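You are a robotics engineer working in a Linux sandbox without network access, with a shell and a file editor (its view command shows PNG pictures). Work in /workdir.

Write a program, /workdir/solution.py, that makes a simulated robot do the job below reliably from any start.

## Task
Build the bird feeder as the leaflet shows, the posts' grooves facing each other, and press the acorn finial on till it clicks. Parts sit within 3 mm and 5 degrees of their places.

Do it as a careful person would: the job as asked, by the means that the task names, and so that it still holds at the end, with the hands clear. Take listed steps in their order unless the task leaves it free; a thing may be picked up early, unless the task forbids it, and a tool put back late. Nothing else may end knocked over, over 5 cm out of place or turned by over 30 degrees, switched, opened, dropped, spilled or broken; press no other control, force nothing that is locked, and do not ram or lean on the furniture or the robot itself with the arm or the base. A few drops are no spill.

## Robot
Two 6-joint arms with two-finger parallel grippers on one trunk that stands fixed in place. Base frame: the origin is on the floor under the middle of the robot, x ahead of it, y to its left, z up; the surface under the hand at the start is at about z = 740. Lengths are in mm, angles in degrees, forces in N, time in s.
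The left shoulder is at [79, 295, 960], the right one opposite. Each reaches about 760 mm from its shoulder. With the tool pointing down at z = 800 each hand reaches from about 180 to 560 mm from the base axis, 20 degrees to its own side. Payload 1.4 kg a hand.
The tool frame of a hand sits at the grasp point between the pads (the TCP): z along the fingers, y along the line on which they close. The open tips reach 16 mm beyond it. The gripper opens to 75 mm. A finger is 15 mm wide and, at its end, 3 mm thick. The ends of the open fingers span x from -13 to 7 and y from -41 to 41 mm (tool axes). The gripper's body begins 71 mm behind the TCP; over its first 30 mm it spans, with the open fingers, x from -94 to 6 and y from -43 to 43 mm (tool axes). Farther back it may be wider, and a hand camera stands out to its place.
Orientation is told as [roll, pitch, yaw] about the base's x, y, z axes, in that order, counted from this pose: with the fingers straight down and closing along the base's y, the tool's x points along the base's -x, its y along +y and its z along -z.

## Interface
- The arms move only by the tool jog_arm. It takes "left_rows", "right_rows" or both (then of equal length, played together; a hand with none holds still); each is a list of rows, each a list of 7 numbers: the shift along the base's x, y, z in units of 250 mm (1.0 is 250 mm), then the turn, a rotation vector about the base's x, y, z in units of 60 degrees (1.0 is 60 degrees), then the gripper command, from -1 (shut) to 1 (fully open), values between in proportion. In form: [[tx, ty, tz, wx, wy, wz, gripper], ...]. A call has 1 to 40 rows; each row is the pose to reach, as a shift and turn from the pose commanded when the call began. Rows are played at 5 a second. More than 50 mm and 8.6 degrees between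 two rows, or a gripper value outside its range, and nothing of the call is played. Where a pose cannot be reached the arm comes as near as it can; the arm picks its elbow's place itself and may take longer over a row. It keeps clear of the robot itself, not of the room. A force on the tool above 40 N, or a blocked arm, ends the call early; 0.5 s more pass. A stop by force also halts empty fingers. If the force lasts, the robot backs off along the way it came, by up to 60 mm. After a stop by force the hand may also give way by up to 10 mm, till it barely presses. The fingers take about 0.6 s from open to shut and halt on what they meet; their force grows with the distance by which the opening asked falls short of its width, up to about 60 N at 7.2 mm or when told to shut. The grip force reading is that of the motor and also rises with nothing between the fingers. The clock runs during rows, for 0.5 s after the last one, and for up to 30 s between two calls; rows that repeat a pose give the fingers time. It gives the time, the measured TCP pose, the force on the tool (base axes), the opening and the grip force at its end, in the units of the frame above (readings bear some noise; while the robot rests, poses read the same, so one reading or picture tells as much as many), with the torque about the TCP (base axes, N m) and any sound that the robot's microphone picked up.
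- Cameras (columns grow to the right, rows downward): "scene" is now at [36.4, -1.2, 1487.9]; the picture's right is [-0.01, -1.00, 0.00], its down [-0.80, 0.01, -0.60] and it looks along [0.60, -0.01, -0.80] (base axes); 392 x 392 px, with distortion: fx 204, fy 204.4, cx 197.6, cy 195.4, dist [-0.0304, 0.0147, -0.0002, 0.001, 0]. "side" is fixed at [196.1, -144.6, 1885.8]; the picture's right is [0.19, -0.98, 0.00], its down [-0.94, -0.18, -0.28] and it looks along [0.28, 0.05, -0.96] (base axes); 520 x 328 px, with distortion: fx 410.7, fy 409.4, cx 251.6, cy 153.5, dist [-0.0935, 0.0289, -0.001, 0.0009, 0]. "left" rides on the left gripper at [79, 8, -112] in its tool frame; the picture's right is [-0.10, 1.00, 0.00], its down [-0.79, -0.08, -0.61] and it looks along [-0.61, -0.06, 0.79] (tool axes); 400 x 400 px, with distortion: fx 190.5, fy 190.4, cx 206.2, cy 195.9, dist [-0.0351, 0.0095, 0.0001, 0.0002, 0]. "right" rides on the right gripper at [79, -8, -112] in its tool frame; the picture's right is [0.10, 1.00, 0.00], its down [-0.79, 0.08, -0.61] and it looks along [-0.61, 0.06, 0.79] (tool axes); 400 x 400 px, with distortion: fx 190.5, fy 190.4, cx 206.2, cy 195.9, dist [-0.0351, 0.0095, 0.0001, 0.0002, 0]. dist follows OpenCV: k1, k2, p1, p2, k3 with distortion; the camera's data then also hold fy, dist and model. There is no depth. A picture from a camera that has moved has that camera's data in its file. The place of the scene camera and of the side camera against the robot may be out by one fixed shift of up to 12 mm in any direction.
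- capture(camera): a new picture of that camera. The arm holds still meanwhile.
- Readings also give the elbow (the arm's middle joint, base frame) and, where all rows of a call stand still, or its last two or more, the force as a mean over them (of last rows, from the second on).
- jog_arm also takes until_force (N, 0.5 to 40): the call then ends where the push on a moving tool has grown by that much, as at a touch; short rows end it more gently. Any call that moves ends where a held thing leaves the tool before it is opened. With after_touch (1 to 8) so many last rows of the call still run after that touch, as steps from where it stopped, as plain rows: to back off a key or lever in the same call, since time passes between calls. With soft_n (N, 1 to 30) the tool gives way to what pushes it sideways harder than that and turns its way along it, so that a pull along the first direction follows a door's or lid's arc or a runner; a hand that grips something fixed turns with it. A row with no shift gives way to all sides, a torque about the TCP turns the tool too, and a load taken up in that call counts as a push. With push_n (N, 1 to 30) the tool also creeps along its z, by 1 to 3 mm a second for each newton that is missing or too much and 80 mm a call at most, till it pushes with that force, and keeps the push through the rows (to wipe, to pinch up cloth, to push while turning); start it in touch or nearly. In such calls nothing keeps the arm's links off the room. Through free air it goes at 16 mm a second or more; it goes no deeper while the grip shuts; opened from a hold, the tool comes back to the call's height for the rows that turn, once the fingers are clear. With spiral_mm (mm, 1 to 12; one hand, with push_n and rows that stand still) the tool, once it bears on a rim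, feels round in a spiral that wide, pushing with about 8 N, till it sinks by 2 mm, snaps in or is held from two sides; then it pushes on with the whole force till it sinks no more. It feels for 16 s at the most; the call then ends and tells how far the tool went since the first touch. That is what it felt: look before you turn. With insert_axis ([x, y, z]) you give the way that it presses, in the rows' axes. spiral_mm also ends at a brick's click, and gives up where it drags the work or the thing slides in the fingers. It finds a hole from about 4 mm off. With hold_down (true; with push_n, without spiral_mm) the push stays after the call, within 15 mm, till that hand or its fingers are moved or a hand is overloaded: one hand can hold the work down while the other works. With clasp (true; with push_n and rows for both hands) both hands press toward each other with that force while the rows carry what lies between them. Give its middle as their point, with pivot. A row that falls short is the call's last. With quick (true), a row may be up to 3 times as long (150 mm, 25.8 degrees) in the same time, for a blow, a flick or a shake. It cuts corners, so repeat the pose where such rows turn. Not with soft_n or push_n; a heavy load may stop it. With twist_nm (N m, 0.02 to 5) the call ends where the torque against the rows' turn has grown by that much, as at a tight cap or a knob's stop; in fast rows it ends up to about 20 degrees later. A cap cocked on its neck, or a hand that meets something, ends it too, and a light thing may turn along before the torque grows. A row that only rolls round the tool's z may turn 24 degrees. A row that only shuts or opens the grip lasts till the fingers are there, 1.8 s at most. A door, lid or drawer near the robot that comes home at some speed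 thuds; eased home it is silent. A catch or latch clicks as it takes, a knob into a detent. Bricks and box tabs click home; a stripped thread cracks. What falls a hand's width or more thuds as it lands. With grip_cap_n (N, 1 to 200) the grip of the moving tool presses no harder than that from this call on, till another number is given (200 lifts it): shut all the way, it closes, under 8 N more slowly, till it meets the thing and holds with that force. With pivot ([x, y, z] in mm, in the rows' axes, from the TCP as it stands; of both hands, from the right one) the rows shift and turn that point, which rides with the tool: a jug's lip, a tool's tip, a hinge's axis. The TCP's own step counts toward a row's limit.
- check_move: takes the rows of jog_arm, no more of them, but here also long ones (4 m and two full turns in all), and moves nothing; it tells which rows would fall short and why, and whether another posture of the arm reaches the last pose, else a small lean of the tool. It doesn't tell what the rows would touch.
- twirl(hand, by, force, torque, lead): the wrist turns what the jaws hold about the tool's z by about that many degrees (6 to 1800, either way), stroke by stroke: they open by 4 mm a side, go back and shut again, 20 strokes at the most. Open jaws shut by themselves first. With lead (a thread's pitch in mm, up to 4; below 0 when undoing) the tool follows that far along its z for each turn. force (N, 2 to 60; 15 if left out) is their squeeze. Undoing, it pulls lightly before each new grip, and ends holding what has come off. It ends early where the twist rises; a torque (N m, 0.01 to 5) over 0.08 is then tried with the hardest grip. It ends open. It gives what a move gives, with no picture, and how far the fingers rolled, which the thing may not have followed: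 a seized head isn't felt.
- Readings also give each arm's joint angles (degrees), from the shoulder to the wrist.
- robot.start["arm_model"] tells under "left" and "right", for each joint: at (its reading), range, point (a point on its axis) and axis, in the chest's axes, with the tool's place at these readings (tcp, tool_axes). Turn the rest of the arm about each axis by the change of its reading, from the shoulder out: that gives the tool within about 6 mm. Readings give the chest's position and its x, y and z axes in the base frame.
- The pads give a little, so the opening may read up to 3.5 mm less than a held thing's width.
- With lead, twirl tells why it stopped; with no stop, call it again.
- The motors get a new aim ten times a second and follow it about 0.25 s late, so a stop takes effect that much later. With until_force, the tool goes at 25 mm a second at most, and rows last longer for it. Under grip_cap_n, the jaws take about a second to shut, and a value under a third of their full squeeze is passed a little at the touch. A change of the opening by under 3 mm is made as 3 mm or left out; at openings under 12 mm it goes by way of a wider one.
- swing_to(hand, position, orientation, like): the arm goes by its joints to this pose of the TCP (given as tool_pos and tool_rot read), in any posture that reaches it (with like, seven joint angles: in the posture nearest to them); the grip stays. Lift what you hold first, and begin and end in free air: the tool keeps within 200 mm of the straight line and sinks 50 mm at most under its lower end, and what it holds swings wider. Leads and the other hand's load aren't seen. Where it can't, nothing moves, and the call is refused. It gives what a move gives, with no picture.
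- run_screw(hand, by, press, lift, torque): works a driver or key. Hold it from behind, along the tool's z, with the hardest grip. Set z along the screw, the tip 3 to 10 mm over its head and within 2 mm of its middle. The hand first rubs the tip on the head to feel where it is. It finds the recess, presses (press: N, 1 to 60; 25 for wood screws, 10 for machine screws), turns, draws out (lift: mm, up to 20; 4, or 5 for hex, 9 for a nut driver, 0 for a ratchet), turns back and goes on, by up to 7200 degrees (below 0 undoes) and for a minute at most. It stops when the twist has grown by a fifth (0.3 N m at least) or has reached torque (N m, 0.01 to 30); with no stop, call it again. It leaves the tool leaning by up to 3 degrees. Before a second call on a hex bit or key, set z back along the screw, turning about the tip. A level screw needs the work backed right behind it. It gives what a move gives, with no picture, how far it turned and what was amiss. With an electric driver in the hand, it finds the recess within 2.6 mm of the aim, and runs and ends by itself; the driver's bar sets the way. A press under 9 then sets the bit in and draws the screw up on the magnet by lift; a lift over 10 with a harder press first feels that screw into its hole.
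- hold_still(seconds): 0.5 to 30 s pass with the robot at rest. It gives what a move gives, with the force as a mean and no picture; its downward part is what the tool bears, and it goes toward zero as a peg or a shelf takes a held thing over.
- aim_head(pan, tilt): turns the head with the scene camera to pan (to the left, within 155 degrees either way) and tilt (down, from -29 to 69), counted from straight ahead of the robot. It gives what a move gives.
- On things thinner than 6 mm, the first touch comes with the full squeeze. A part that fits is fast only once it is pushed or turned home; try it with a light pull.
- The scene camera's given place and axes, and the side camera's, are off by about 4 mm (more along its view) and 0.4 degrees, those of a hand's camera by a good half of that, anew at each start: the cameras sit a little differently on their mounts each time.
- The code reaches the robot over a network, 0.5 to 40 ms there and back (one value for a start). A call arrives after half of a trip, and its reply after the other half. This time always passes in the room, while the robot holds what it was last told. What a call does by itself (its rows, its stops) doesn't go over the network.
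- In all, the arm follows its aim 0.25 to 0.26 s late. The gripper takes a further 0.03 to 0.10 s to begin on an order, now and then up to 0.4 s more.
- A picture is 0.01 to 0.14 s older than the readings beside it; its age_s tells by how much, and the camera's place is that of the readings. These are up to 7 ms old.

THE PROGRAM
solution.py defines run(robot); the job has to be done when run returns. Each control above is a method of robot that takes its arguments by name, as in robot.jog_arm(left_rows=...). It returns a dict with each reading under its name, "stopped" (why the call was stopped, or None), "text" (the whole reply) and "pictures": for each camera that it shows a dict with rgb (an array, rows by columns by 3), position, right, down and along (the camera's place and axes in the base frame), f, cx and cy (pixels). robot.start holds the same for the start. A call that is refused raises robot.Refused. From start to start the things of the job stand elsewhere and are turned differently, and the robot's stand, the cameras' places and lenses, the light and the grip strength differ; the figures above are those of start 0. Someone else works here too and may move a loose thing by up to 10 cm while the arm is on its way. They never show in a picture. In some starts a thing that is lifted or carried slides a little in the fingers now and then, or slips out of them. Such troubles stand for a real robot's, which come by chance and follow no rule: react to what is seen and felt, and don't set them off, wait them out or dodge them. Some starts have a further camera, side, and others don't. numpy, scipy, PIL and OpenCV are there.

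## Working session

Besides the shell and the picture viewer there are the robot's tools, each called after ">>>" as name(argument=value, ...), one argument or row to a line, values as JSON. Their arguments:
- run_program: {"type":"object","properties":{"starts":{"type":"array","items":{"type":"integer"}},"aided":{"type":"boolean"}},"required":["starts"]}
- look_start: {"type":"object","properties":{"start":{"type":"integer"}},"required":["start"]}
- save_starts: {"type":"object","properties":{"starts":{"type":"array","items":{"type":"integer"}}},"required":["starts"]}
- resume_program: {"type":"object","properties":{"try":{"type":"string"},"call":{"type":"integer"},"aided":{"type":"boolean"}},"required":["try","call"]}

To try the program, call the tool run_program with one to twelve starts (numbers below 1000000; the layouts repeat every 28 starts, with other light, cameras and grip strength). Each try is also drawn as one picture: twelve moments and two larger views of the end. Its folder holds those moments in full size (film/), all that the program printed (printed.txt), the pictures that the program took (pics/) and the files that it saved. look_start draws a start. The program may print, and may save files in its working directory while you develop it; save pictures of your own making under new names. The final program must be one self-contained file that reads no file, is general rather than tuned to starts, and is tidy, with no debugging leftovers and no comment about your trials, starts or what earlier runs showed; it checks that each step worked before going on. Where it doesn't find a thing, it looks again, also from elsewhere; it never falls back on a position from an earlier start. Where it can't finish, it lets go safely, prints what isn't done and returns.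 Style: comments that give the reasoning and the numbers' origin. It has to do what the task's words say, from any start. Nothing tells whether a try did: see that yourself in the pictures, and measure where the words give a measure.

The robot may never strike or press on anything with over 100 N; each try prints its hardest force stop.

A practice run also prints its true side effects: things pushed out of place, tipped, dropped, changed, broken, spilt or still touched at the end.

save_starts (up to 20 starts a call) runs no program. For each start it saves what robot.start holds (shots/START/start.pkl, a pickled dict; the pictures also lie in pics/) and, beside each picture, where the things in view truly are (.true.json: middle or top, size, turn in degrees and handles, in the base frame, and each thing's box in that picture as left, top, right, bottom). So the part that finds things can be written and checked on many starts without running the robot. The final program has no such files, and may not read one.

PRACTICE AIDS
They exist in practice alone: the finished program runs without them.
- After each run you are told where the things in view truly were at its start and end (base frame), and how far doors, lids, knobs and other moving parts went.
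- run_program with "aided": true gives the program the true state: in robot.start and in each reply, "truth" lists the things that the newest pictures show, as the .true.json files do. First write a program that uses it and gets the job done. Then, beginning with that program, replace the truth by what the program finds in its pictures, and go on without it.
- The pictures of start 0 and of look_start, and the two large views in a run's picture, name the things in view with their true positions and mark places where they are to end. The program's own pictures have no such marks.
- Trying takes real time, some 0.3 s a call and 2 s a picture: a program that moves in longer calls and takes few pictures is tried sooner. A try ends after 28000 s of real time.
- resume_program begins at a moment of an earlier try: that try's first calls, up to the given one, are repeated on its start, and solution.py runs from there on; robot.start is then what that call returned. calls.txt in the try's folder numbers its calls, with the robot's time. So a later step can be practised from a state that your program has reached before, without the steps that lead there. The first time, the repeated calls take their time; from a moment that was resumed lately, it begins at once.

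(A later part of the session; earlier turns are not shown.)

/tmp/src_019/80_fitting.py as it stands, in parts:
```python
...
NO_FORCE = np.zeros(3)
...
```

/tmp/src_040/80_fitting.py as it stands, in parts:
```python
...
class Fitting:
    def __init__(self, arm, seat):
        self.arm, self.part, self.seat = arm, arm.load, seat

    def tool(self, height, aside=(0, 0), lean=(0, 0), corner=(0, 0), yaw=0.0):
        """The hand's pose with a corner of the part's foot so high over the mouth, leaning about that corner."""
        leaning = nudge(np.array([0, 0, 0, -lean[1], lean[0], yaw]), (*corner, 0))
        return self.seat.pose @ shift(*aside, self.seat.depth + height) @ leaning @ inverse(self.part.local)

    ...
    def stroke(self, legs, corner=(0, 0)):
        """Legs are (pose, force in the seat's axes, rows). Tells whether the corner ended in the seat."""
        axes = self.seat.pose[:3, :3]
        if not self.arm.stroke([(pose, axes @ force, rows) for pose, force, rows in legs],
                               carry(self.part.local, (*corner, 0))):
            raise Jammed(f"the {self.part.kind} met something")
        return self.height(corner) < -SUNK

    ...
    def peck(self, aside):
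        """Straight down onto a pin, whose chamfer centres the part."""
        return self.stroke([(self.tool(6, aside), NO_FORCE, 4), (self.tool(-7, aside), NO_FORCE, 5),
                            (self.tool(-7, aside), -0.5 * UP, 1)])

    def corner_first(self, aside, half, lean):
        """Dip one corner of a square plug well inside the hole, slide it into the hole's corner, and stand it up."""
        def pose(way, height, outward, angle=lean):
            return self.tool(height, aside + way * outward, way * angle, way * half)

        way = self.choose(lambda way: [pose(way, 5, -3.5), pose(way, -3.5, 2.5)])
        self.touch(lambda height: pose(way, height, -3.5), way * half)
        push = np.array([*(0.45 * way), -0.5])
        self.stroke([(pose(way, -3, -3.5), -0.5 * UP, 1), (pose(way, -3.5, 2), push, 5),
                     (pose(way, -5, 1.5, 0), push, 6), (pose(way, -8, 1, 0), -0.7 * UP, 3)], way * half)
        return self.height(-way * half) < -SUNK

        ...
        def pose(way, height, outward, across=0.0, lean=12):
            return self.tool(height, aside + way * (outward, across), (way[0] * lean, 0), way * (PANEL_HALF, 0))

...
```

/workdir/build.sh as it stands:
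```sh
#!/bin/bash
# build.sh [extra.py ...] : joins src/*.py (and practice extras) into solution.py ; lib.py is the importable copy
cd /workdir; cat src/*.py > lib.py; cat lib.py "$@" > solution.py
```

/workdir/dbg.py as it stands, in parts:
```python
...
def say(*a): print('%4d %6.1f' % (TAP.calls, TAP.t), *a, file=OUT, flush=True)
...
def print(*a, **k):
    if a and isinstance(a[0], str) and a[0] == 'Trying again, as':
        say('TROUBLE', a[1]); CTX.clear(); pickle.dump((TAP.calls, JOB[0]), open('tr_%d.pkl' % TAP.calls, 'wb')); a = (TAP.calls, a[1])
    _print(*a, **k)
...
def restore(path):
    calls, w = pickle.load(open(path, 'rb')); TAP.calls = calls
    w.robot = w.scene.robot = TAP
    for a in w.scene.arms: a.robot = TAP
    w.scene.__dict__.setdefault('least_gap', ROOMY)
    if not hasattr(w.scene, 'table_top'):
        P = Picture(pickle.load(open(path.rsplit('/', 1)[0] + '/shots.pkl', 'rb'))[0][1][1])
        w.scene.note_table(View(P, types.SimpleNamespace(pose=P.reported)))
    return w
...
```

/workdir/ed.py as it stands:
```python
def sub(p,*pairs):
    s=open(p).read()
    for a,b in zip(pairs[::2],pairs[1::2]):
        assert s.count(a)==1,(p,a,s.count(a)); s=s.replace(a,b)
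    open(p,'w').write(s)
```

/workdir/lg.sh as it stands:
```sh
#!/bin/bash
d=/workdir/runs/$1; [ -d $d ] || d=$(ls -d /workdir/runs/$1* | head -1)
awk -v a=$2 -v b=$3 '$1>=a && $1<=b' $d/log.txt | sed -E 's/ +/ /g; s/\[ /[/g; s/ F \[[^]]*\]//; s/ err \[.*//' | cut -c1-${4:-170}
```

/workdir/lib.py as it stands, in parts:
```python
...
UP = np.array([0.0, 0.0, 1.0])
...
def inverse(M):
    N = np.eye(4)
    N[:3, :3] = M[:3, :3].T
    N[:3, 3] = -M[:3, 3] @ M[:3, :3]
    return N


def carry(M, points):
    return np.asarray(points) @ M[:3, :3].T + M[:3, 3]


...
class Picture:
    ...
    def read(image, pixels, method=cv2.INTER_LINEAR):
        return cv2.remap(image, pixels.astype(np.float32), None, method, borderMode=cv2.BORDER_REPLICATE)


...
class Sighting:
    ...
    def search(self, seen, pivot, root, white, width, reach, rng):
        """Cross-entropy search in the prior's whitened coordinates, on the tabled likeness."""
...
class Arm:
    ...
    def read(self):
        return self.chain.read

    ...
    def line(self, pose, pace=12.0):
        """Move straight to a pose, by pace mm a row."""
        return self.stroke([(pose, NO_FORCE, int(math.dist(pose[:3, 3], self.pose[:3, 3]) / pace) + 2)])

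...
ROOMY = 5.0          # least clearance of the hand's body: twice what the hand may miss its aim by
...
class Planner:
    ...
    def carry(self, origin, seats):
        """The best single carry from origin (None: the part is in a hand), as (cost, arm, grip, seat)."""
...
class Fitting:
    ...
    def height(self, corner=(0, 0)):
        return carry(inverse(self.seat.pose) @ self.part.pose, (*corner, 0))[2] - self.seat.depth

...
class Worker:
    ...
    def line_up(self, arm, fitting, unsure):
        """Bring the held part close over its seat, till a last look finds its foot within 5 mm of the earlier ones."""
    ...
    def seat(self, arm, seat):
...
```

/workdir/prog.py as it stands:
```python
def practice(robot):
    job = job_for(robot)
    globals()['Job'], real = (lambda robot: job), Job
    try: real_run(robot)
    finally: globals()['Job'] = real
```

```bash
cd /workdir && f() { ./lg.sh $1 $2 $3 200 | grep -E "PICK|stroke|TROUBLE|ENTER" | sed -E 's/ rel .*\] \[/ r[/; s/ gap .*//; s/^ //; s/^([0-9]+) [0-9.]+ /\1 /; s/stroke (True|False) corner//' | awk '/ENTER/{printf " %s %s %s\n", $4, $5, $6; next} {printf "%s", $0}'; echo; }; f 039_start176 368 412; f 039_start179 305 354; cat > /tmp/st5.py <<'EOF'
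import glob, re, collections
H = collections.defaultdict(list)
for f in sorted(glob.glob('/workdir/runs/0[234]*/log.txt')):
    run = f.split('/')[-2]
    if int(run[:3]) not in (28, 29, 33, 35, 39, 45): continue
    c = collections.Counter(m.group(1) for m in re.finditer(r'ENTER (\w+) False', open(f).read()))
    for k in ('cone', 'frame', 'cupola', 'acorn', 'roof'): H[k].append(c[k])
for k, v in H.items(): print(k, sorted(collections.Counter(v).items()))
EOF
python3 /tmp/st5.py
```

```text
370 PICK acorn right tilt 63 [357.2 -221.6 751.1]385  [-4.2 -1. -0.7] r[-0.2 1.2 0.2] False [0. 0.]
386  [-3.4 -0.4 -0.6] r[-0.1 1. 0. ] False [0. 0.]
387  [-4.5 1.1 -0.7] r[0.2 1.1 0. ] False [-0.4 0.1]
393  [-4.2 -0.1 -0.5] r[0. 1.3 -0.1] False [-0.4 0.1]
394  [-4.8 -2.9 -0.4] r[-0.2 1.4 0.1] False [-0.5 -1.2]
395  [-3.2 -0. -1. ] r[-0. 1. -0.] False [0.1 0.4]
401  [-3.3 2.8 -0.5] r[0.2 1.2 -0. ] False [0. 1.7]
402  [-4. 1.1 -0.5] r[-0.1 1.1 -0. ] False [-0.4 0.9]
403  [-3.3 1.1 -0.4] r[-0.1 1.2 -0. ] False [0.8 1.3]
409  [-4.6 -2.3 -0.5] r[0.1 1.2 -0.1] False [-0.9 -1.4]
410  [-3.6 -0. -0.7] r[0. 1. 0.2] False [-0.6 0.1]
411  [-3.3 0.8 -1.3] r[-0.1 1. -0.1] False [-0.2 0.9]

310  [3.4 1.9 -0.1] r[0.4 -1. -0.1] False [0.9 0.7]
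311  [5. 3.3 -0.6] r[0.4 -1.2 -0. ] False [-0.1 1.9]
312  [2.4 -1.6 0.1] r[0.4 -1.2 0. ] False [-0.9 -1.8]
318  [3.2 2.3 -0.3] r[0.5 -1.2 -0. ] False [0.1 -0.2]
319  [4.1 3. -0.6] r[0.3 -1.1 -0. ] False [-0.6 1.3]
320  [3.6 2.7 -0.6] r[0.3 -1.3 0.1] False [-0.5 1.3]
327  [0.3 0.1 -0.7] r[0.2 -0.7 -0. ] False [0. 0.]
328  [4.2 1.6 -0.6] r[0.5 -1.4 0.1] False [0. 0.]
329  [5.4 1.5 -0.5] r[0.4 -1.3 -0.3] False [-0.2 0.3]
336  [2.7 1.7 -0.7] r[0.2 -0.9 0.1] False [0.4 0.2]
337  [4.7 1.3 -0.8] r[0.4 -1.2 -0. ] False [0.2 0.3]
338  [0.3 0.1 -1.7] r[0.2 -0.7 -0. ] False [-0.2 0.2]
344  [7.2 1.8 -0.8] r[0.6 -1.3 0.1] False [1.6 0.4]
345  [0. 0.1 -1.1] r[0.2 -0.6 -0.2] False [-0.3 1.3]
346  [4.8 4.2 -0.6] r[0.4 -1.2 0.1] False [0.4 2.3]
353  [-0.9 -0.4 -8. ] r[0.3 -0.2 -0. ] True [-1.7 -1.
354  [0.4 -0.5 -28.5] r[-0.2 0. -0.1]
cone [(0, 70), (1, 1), (3, 1)]
frame [(0, 69), (1, 2), (3, 1)]
cupola [(0, 64), (1, 5), (2, 1), (6, 1), (21, 1)]
acorn [(0, 45), (1, 14), (2, 7), (3, 1), (4, 3), (6, 1), (13, 1)]
roof [(0, 72)]
```

```bash
cd /workdir && cat > /tmp/st6.py <<'EOF'
import glob, re
for f in sorted(glob.glob('/workdir/runs/0[234]*/log.txt')):
    run = f.split('/')[-2]
    if int(run[:3]) not in (28, 29, 33, 35, 39, 45) or run in ('039_start176', '039_start179'): continue
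    L = [re.sub(r' +', ' ', l).replace('[ ', '[') for l in open(f)]
    for kind in ('cone', 'frame', 'cupola', 'acorn'):
        out = []
        for i, l in enumerate(L):
            m = re.search(r'ENTER %s (\w+) \[(\S+) (\S+?) ?\]' % kind, l)
            if m:
                c = re.search(r'corner \[(\S+) (\S+) (\S+?) ?\]', L[i - 1]).groups()
                out.append('%s%s,%s' % ('+' if m.group(1) == 'True' else '', c[0], c[1]) + ('@%s,%s' % m.groups()[1:] if m.group(1) == 'True' else ''))
        if len(out) > 2: print(run[9:], kind, ' '.join(out))
EOF
python3 /tmp/st6.py; ./lg.sh 039_start172 328 346 150 | grep -E "stroke|ENTER|LOWER" | sed -E 's/ rel .*\] \[/ r[/; s/ gap .*//' | cut -c1-75; grep CHECKPOINT runs/039_start176/log.txt runs/039_start179/log.txt | grep -E " 1[12]$"
```

```text
119 acorn -0.5,-0.4 -0.7,0.5 +1.7,0.1@0.6,0.7
120 acorn -3.1,-2.3 -2.1,-0.6 -3.1,1.3 -2.2,-1.4 +-0.,0.4@0.1,-1.
129 frame -1.3,3.9 -0.7,4.4 -0.7,6.2 +0.4,-1.4@0.6,-0.2
129 acorn -3.5,0.2 -3.8,-1.2 +0.4,0.4@0.5,0.6
147 acorn -2.2,0.7 -2.4,-1.4 +0.8,-0.3@-0.1,-0.3
150 acorn -2.4,-1.7 -1.1,-1.2 -2.6,-2.5 -1.3,-1.4 +0.5,-0.4@0.2,0.2
152 cupola 3.8,3.2 3.1,2.8 4.4,3.1 1.,0.9 6.,1.8 2.4,1.5 +-0.6,-1.@-0.4,-2.1
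155 acorn -3.1,0.4 -3.5,1.3 +0.7,0.1@0.4,-0.1
162 acorn -2.7,0.7 -4.,-1.6 +-0.4,-0.3@0.,0.2
166 acorn -2.9,-0.6 -3.,-0.5 -2.8,-0.7 -3.1,-0.6 -3.5,-1.4 -4.2,-0.6 +-0.,0.@1.4,0.4
177 acorn -3.1,1. -3.7,0.4 +-0.3,-0.1@0.6,0.1
1022 cone -0.,-0.7 -0.8,0.8 2.9,1.6 +-1.3,0.@0.1,0.7
1025 cupola 0.6,-0.7 -0.,-0.1 +0.2,-0.8@0.2,-0.7
1036 acorn -3.2,0.8 -2.9,-0.5 -3.4,0.1 +-0.2,0.3@-0.1,0.1
1054 acorn -3.7,-1.6 -2.8,0.5 +0.1,0.2@0.3,0.3
1089 acorn -3.3,0.8 -1.6,-1.1 -2.9,1.8 -1.8,1. +0.3,-0.3@-0.,-0.1
 328 681.2 stroke True corner [-0.9 -0.5 -5.1] r[-0.2 0.7 -0. ]
 329 682.9 stroke True corner [-0.5 -0.1 -5.6] r[0. 0.7 -0.1]
 330 684.4 stroke True corner [-1.2 -0.3 -4.8] r[0. 1. 0.1]
 331 686.1 stroke True corner [-0.1 -0.2 -5. ] r[-0.3 0.7 0. ]
 332 687.7 stroke True corner [-1. -0.7 -5.3] r[-0.1 1.1 0.1]
 333 689.4 stroke True corner [-0.2 -0.4 -5.3] r[-0. 0.7 0.1]
 333 689.4 LOWER acorn False
 342 710.7 stroke True corner [0.7 -0. -8.5] r[0.3 -0.1 0.1]
 342 710.7 ENTER acorn True [0. 0.]
 343 712.2 stroke True corner [0.2 -0. -9. ] r[-0. 0.2 0. ]
 343 712.2 LOWER acorn True
runs/039_start176/log.txt: 339  701.9 CHECKPOINT 11
runs/039_start176/log.txt: 357  740.2 CHECKPOINT 12
runs/039_start179/log.txt: 280  586.9 CHECKPOINT 11
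runs/039_start179/log.txt: 357  723.9 CHECKPOINT 12
```

```bash
cd /workdir && cat > /tmp/e5.py <<'EOF'
import sys; sys.path.insert(0, '/workdir')
from ed import sub
sub('src/80_fitting.py',
'''        self.arm, self.part, self.seat = arm, arm.load, seat
''',
'''        self.arm, self.part, self.seat = arm, arm.load, seat
        self.lead = np.zeros(2)   # by which a peck aims against the side that the last one missed on
''',
'''        return self.stroke([(self.tool(6, aside), NO_FORCE, 4), (self.tool(-7, aside), NO_FORCE, 5),
                            (self.tool(-7, aside), -0.5 * UP, 1)])
''',
'''        aim = aside + self.lead
        if self.stroke([(self.tool(6, aim), NO_FORCE, 4), (self.tool(-7, aim), NO_FORCE, 5),
                        (self.tool(-7, aim), -0.5 * UP, 1)]):
            return True
        foot = carry(inverse(self.seat.pose), self.part.pose[:3, 3])[:2]
        if np.linalg.norm(foot) < 1.2:
            # It has caught the pin and binds; on the pin's top it would have skidded aside by 2 mm or more.
            return self.stroke([(self.tool(-7), -2 * UP, 4)])
        # The joints' friction sends the part to one side, and skidding about triples that.
        self.lead = (aim - foot) / 3
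        return False
''')
sub('dbg.py', "    w.scene.__dict__.setdefault('least_gap', ROOMY)\n", "    w.scene.__dict__.setdefault('least_gap', ROOMY); w.scene.__dict__.setdefault('balances', {})\n")
EOF
python3 /tmp/e5.py && ./build.sh && python3 /tmp/unused.py && ./build.sh dbg.py prog.py && cp -r src /tmp/src_046
```

```text
never read: ['run']
long lines []
```

>>> resume_program(
  try="039_start179",
  call=280,
)

```text
start 179: the program ran to its end; ended at 765 s after 89 calls; force stops 0; side effects: none; picture: runs/046_start179/film.png
truly, at the start (base frame, mm): feeder base middle [417.0, 92.0, 758.0], turned 0.0 degrees; seed cone middle [595.0, -173.0, 758.0], turned 104.0 degrees; grooved post middle [558.0, 335.0, 813.0], turned -86.0 degrees; grooved post middle [562.0, 275.0, 813.0], turned -86.0 degrees; grooved post middle [566.0, 216.0, 813.0], turned -86.0 degrees; grooved post middle [570.0, 156.0, 813.0], turned -86.0 degrees; port wall middle [378.0, 411.0, 797.0], turned 5.0 degrees; window pane middle [388.0, 291.0, 797.0], turned 5.0 degrees; port wall middle [383.0, 351.0, 797.0], turned 5.0 degrees; window pane middle [392.0, 232.0, 797.0], turned 5.0 degrees; top frame middle [403.0, -225.0, 746.0], turned -178.0 degrees; feeder roof middle [598.0, -394.0, 787.0], turned -112.0 degrees; round cupola roof middle [632.0, -50.0, 749.0], turned -117.0 degrees; acorn finial middle [348.0, -82.0, 752.0], turned -138.0 degrees; panel rack middle [385.0, 321.0, 754.0], turned -85.0 degrees; post rack middle [564.0, 245.0, 753.0], turned -86.0 degrees
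truly, at the end (base frame, mm): feeder base middle [417.0, 92.0, 758.0], turned 0.0 degrees; seed cone middle [417.0, 91.0, 782.0], turned 147.0 degrees; grooved post middle [367.0, 142.0, 811.0], turned -90.0 degrees; grooved post middle [367.0, 42.0, 811.0], turned 0.0 degrees; grooved post middle [467.0, 42.0, 811.0], turned 90.0 degrees; grooved post middle [468.0, 142.0, 811.0], turned 180.0 degrees; port wall middle [467.0, 92.0, 813.0], turned -90.0 degrees; window pane middle [418.0, 143.0, 813.0], turned 0.0 degrees; port wall middle [367.0, 92.0, 813.0], turned -90.0 degrees; window pane middle [417.0, 42.0, 813.0], turned 0.0 degrees; top frame middle [417.0, 93.0, 870.0], turned -90.0 degrees; feeder roof middle [417.0, 93.0, 915.0], turned 0.0 degrees; round cupola roof middle [417.0, 93.0, 943.0], turned -89.0 degrees; acorn finial middle [417.0, 93.0, 970.0], turned -153.0 degrees; panel rack middle [385.0, 321.0, 754.0], turned -85.0 degrees
resumed /workdir/runs/039_start179/ck_11.key 0.0
The feeder is built, and the acorn has clicked.
calls 369 pics 24 sim 765 real 292 cpu 19
```

>>> resume_program(
  try="039_start176",
  call=357,
)

```text
start 176: the program ran to its end; ended at 870 s after 63 calls; force stops 0; side effects: none; picture: runs/047_start176/film.png
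truly, at the start (base frame, mm): feeder base middle [513.0, -50.0, 758.0], turned 105.0 degrees; seed cone middle [335.0, -71.0, 758.0], turned -100.0 degrees; grooved post middle [635.0, 320.0, 813.0], turned -111.0 degrees; grooved post middle [613.0, 265.0, 813.0], turned -111.0 degrees; grooved post middle [591.0, 209.0, 813.0], turned -111.0 degrees; grooved post middle [569.0, 153.0, 813.0], turned -111.0 degrees; port wall middle [376.0, 294.0, 797.0], turned -1.0 degrees; window pane middle [374.0, 174.0, 797.0], turned -1.0 degrees; port wall middle [375.0, 234.0, 797.0], turned -1.0 degrees; window pane middle [373.0, 114.0, 797.0], turned -1.0 degrees; top frame middle [435.0, -374.0, 746.0], turned 178.0 degrees; feeder roof middle [735.0, -408.0, 787.0], turned 33.0 degrees; round cupola roof middle [335.0, -222.0, 749.0], turned -47.0 degrees; acorn finial middle [562.0, -284.0, 752.0], turned -170.0 degrees; panel rack middle [374.0, 204.0, 754.0], turned -91.0 degrees
truly, at the end (base frame, mm): feeder base middle [494.0, -49.0, 758.0], turned 118.0 degrees; seed cone middle [495.0, -49.0, 782.0], turned -106.0 degrees; grooved post middle [427.0, -28.0, 811.0], turned -62.0 degrees; grooved post middle [516.0, 18.0, 811.0], turned -152.0 degrees; grooved post middle [473.0, -117.0, 811.0], turned 28.0 degrees; grooved post middle [562.0, -71.0, 811.0], turned 118.0 degrees; port wall middle [472.0, -5.0, 813.0], turned 28.0 degrees; window pane middle [538.0, -26.0, 813.0], turned -62.0 degrees; port wall middle [518.0, -93.0, 813.0], turned 28.0 degrees; window pane middle [450.0, -72.0, 813.0], turned -62.0 degrees; top frame middle [494.0, -49.0, 870.0], turned -152.0 degrees; feeder roof middle [494.0, -50.0, 915.0], turned 28.0 degrees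; round cupola roof middle [493.0, -49.0, 943.0], turned -88.0 degrees; acorn finial middle [494.0, -50.0, 970.0], turned -133.0 degrees; panel rack middle [374.0, 204.0, 754.0], turned -91.0 degrees
resumed /workdir/runs/039_start176/ck_12.key 0.0
The feeder is built, and the acorn has clicked.
calls 420 pics 17 sim 870 real 211 cpu 14
```

```bash
cd /workdir && f() { ./lg.sh $1 0 999 200 | grep -E "stroke|TROUBLE|ENTER" | sed -E 's/ rel .*//; s/^ //; s/^([0-9]+) [0-9.]+ /\1 /; s/stroke (True|False) corner//' | awk '/ENTER/{printf " %s %s\n", $3, $4; next} {printf "%s", $0}'; echo; }; f 046_start179; f 047_start176
```

```text
292  [-1.2 0.1 -10.8] cupola True
293  [-0.8 -0.3 -28.4]306  [1. 3.3 -5.4]324  [-3.2 0.6 -0.6] acorn False
325  [-2.7 -2.3 -0.7] acorn False
326  [-2.8 0.4 -0.9] acorn False
332  [-1.5 1.4 -1.2] acorn False
333  [-1.9 -1.9 -1.4] acorn False
334  [-2. 2.1 -1.4] acorn False
340  [-1.8 -2.8 -0.9] acorn False
341  [-1.5 1.6 -0.9] acorn False
342  [-1.2 -0.8 -1.6] acorn False
348  [0. -0.2 -9.8] acorn True
349  [-0.4 -0.1 -10.3]
367  [1.3 -0.7 -4.8]385  [-5. -0.4 -0. ] acorn False
386  [-2.4 -0.3 -1.5] acorn False
387  [-1.7 -0.5 -1.4] acorn False
393  [-3.8 0.4 -0.9] acorn False
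394  [-1.5 -0.7 -1.4] acorn False
395  [-4.3 -0.8 -0.7] acorn False
401  [0.5 -0.7 -8.7] acorn True
402  [-0.5 -0.2 -9.4]
```

```bash
cd /workdir && cat > prog_peck.py <<'EOF'
def foot_of(f): return carry(inverse(f.seat.pose), f.part.pose[:3, 3])[:2]
def plain(f, a): return f.stroke([(f.tool(6, a), NO_FORCE, 4), (f.tool(-7, a), NO_FORCE, 5), (f.tool(-7, a), -0.5 * UP, 1)])
def by_force(f, a): return f.stroke([(f.tool(6, a), NO_FORCE, 4), (f.tool(-3, a), NO_FORCE, 4), (f.tool(-3, a), -0.8 * UP, 3)])
def drag_pos(f):
    return f.stroke([(f.tool(-7, -1.0 * foot_of(f)), -0.5 * UP, 5)])
def drag_force(f):
    foot = foot_of(f); way = -foot / max(np.linalg.norm(foot), 1.0)
    return f.stroke([(f.tool(-3), np.array([*(0.5 * way), -0.8]), 5)])
def circle_round(f):
    return f.stroke([(f.tool(-3, 3 * np.array([math.cos(t), math.sin(t)])), -0.8 * UP, 2) for t in np.arange(9) * math.pi / 4] + [(f.tool(-3), -0.8 * UP, 2)])
PLANS = {'plain+pos': (plain, drag_pos), 'plain+force': (plain, drag_force), 'force+force': (by_force, drag_force), 'force+circle': (by_force, circle_round)}
_lead_in = Worker.lead_in
def lead_in(w, arm, f, seen):
    if f.part.kind in ('cupola', 'acorn'):
        w.line_up(arm, f, True)
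        asides = np.random.default_rng(1).normal(0, 1.1, (10, 2))
        for name, (first, then) in PLANS.items():
            res = ''
            for a in asides:
                k = 0 if first(f, a) else 1 if then(f) else 2 if then(f) else 9
                res += str(k); say('TRIAL', name, k, foot_of(f), '%.1f' % f.height())
                arm.line(f.tool(8), 4)
            print(f.part.kind, name, res)
    _lead_in(w, arm, f, seen)
Worker.lead_in = lead_in
EOF
./build.sh dbg.py prog_peck.py prog.py
```

```text
(no output)
```

>>> resume_program(
  try="039_start179",
  call=280,
)

```text
start 179: the program ran to its end; ended at 1352 s after 342 calls; force stops 0; side effects: none; picture: runs/048_start179/film.png
truly, at the start (base frame, mm): feeder base middle [417.0, 92.0, 758.0], turned 0.0 degrees; seed cone middle [595.0, -173.0, 758.0], turned 104.0 degrees; grooved post middle [558.0, 335.0, 813.0], turned -86.0 degrees; grooved post middle [562.0, 275.0, 813.0], turned -86.0 degrees; grooved post middle [566.0, 216.0, 813.0], turned -86.0 degrees; grooved post middle [570.0, 156.0, 813.0], turned -86.0 degrees; port wall middle [378.0, 411.0, 797.0], turned 5.0 degrees; window pane middle [388.0, 291.0, 797.0], turned 5.0 degrees; port wall middle [383.0, 351.0, 797.0], turned 5.0 degrees; window pane middle [392.0, 232.0, 797.0], turned 5.0 degrees; top frame middle [403.0, -225.0, 746.0], turned -178.0 degrees; feeder roof middle [598.0, -394.0, 787.0], turned -112.0 degrees; round cupola roof middle [632.0, -50.0, 749.0], turned -117.0 degrees; acorn finial middle [348.0, -82.0, 752.0], turned -138.0 degrees; panel rack middle [385.0, 321.0, 754.0], turned -85.0 degrees; post rack middle [564.0, 245.0, 753.0], turned -86.0 degrees
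truly, at the end (base frame, mm): feeder base middle [417.0, 92.0, 758.0], turned 0.0 degrees; grooved post middle [367.0, 143.0, 811.0], turned -90.0 degrees; grooved post middle [367.0, 42.0, 811.0], turned 0.0 degrees; grooved post middle [468.0, 42.0, 811.0], turned 90.0 degrees; port wall middle [367.0, 93.0, 813.0], turned -90.0 degrees; feeder roof middle [416.0, 93.0, 915.0], turned 0.0 degrees; round cupola roof middle [416.0, 92.0, 943.0], turned -86.0 degrees; acorn finial middle [416.0, 93.0, 970.0], turned 4.0 degrees; panel rack middle [385.0, 321.0, 754.0], turned -85.0 degrees
resumed /workdir/runs/039_start179/ck_11.key 1.0
cupola plain+pos 1991200111
cupola plain+force 9991910999
cupola force+force 9991190190
cupola force+circle 9999990111
465 the acorn is not where it was
acorn plain+pos 0211011121
acorn plain+force 0101001001
acorn force+force 1211011912
acorn force+circle 1110011001
The feeder is built, and the acorn has clicked.
calls 622 pics 27 sim 1352 real 2234 cpu 23
```

>>> resume_program(
  try="039_start176",
  call=339,
)

```text
start 176: the program ran to its end; ended at 1414 s after 308 calls; force stops 0; side effects: none; picture: runs/049_start176/film.png
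truly, at the start (base frame, mm): feeder base middle [513.0, -50.0, 758.0], turned 105.0 degrees; seed cone middle [335.0, -71.0, 758.0], turned -100.0 degrees; grooved post middle [635.0, 320.0, 813.0], turned -111.0 degrees; grooved post middle [613.0, 265.0, 813.0], turned -111.0 degrees; grooved post middle [591.0, 209.0, 813.0], turned -111.0 degrees; grooved post middle [569.0, 153.0, 813.0], turned -111.0 degrees; port wall middle [376.0, 294.0, 797.0], turned -1.0 degrees; window pane middle [374.0, 174.0, 797.0], turned -1.0 degrees; port wall middle [375.0, 234.0, 797.0], turned -1.0 degrees; window pane middle [373.0, 114.0, 797.0], turned -1.0 degrees; top frame middle [435.0, -374.0, 746.0], turned 178.0 degrees; feeder roof middle [735.0, -408.0, 787.0], turned 33.0 degrees; round cupola roof middle [335.0, -222.0, 749.0], turned -47.0 degrees; acorn finial middle [562.0, -284.0, 752.0], turned -170.0 degrees; panel rack middle [374.0, 204.0, 754.0], turned -91.0 degrees
truly, at the end (base frame, mm): feeder base middle [494.0, -49.0, 758.0], turned 118.0 degrees; seed cone middle [495.0, -49.0, 782.0], turned -106.0 degrees; grooved post middle [426.0, -28.0, 811.0], turned -62.0 degrees; grooved post middle [515.0, 18.0, 811.0], turned -152.0 degrees; grooved post middle [473.0, -117.0, 811.0], turned 28.0 degrees; grooved post middle [562.0, -71.0, 811.0], turned 117.0 degrees; port wall middle [470.0, -5.0, 813.0], turned 28.0 degrees; window pane middle [538.0, -26.0, 813.0], turned -62.0 degrees; port wall middle [517.0, -94.0, 813.0], turned 27.0 degrees; window pane middle [450.0, -72.0, 813.0], turned -62.0 degrees; top frame middle [493.0, -49.0, 870.0], turned -152.0 degrees; feeder roof middle [493.0, -50.0, 915.0], turned 28.0 degrees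; round cupola roof middle [493.0, -51.0, 943.0], turned -91.0 degrees; acorn finial middle [493.0, -50.0, 970.0], turned -137.0 degrees; panel rack middle [374.0, 204.0, 754.0], turned -91.0 degrees
resumed /workdir/runs/039_start176/ck_11.key 1.0
cupola plain+pos 0010000000
cupola plain+force 0112011900
cupola force+force 1091090100
cupola force+circle 1011921901
acorn plain+pos 9111111111
acorn plain+force 2919009191
acorn force+force 0990102009
acorn force+circle 0101092101
The feeder is built, and the acorn has clicked.
calls 647 pics 22 sim 1414 real 1780 cpu 22
```

```bash
cd /workdir && python3 - <<'EOF'
import re
p = '/workdir/src/80_fitting.py'; s = open(p).read()
s = s.replace("        self.lead = np.zeros(2)   # by which a peck aims against the side that the last one missed on\n", "")
a, b = s.index("        aim = aside + self.lead\n"), s.index("    def corner_first(")
s = s[:a] + '''        sunk = self.stroke([(self.tool(6, aside), NO_FORCE, 4), (self.tool(-7, aside), NO_FORCE, 5),
                            (self.tool(-7, aside), -0.5 * UP, 1)])
        # A part that lands on the pin's top skids aside by some mm. Drawn back across the pin, it drops on.
        for push in (0.5, 0.5, 1.2):
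            foot = carry(inverse(self.seat.pose), self.part.pose[:3, 3])[:2]
            sunk = sunk or self.stroke([(self.tool(-7, aside - foot), -push * UP, 5)])
        return sunk

''' + s[b:]
open(p, 'w').write(s)
EOF
grep -n "lead" src/80_fitting.py; ./build.sh && python3 /tmp/unused.py && ./build.sh dbg.py prog.py && rm -rf /tmp/src_050 && cp -r src /tmp/src_050
```

```text
never read: ['run']
long lines []
```

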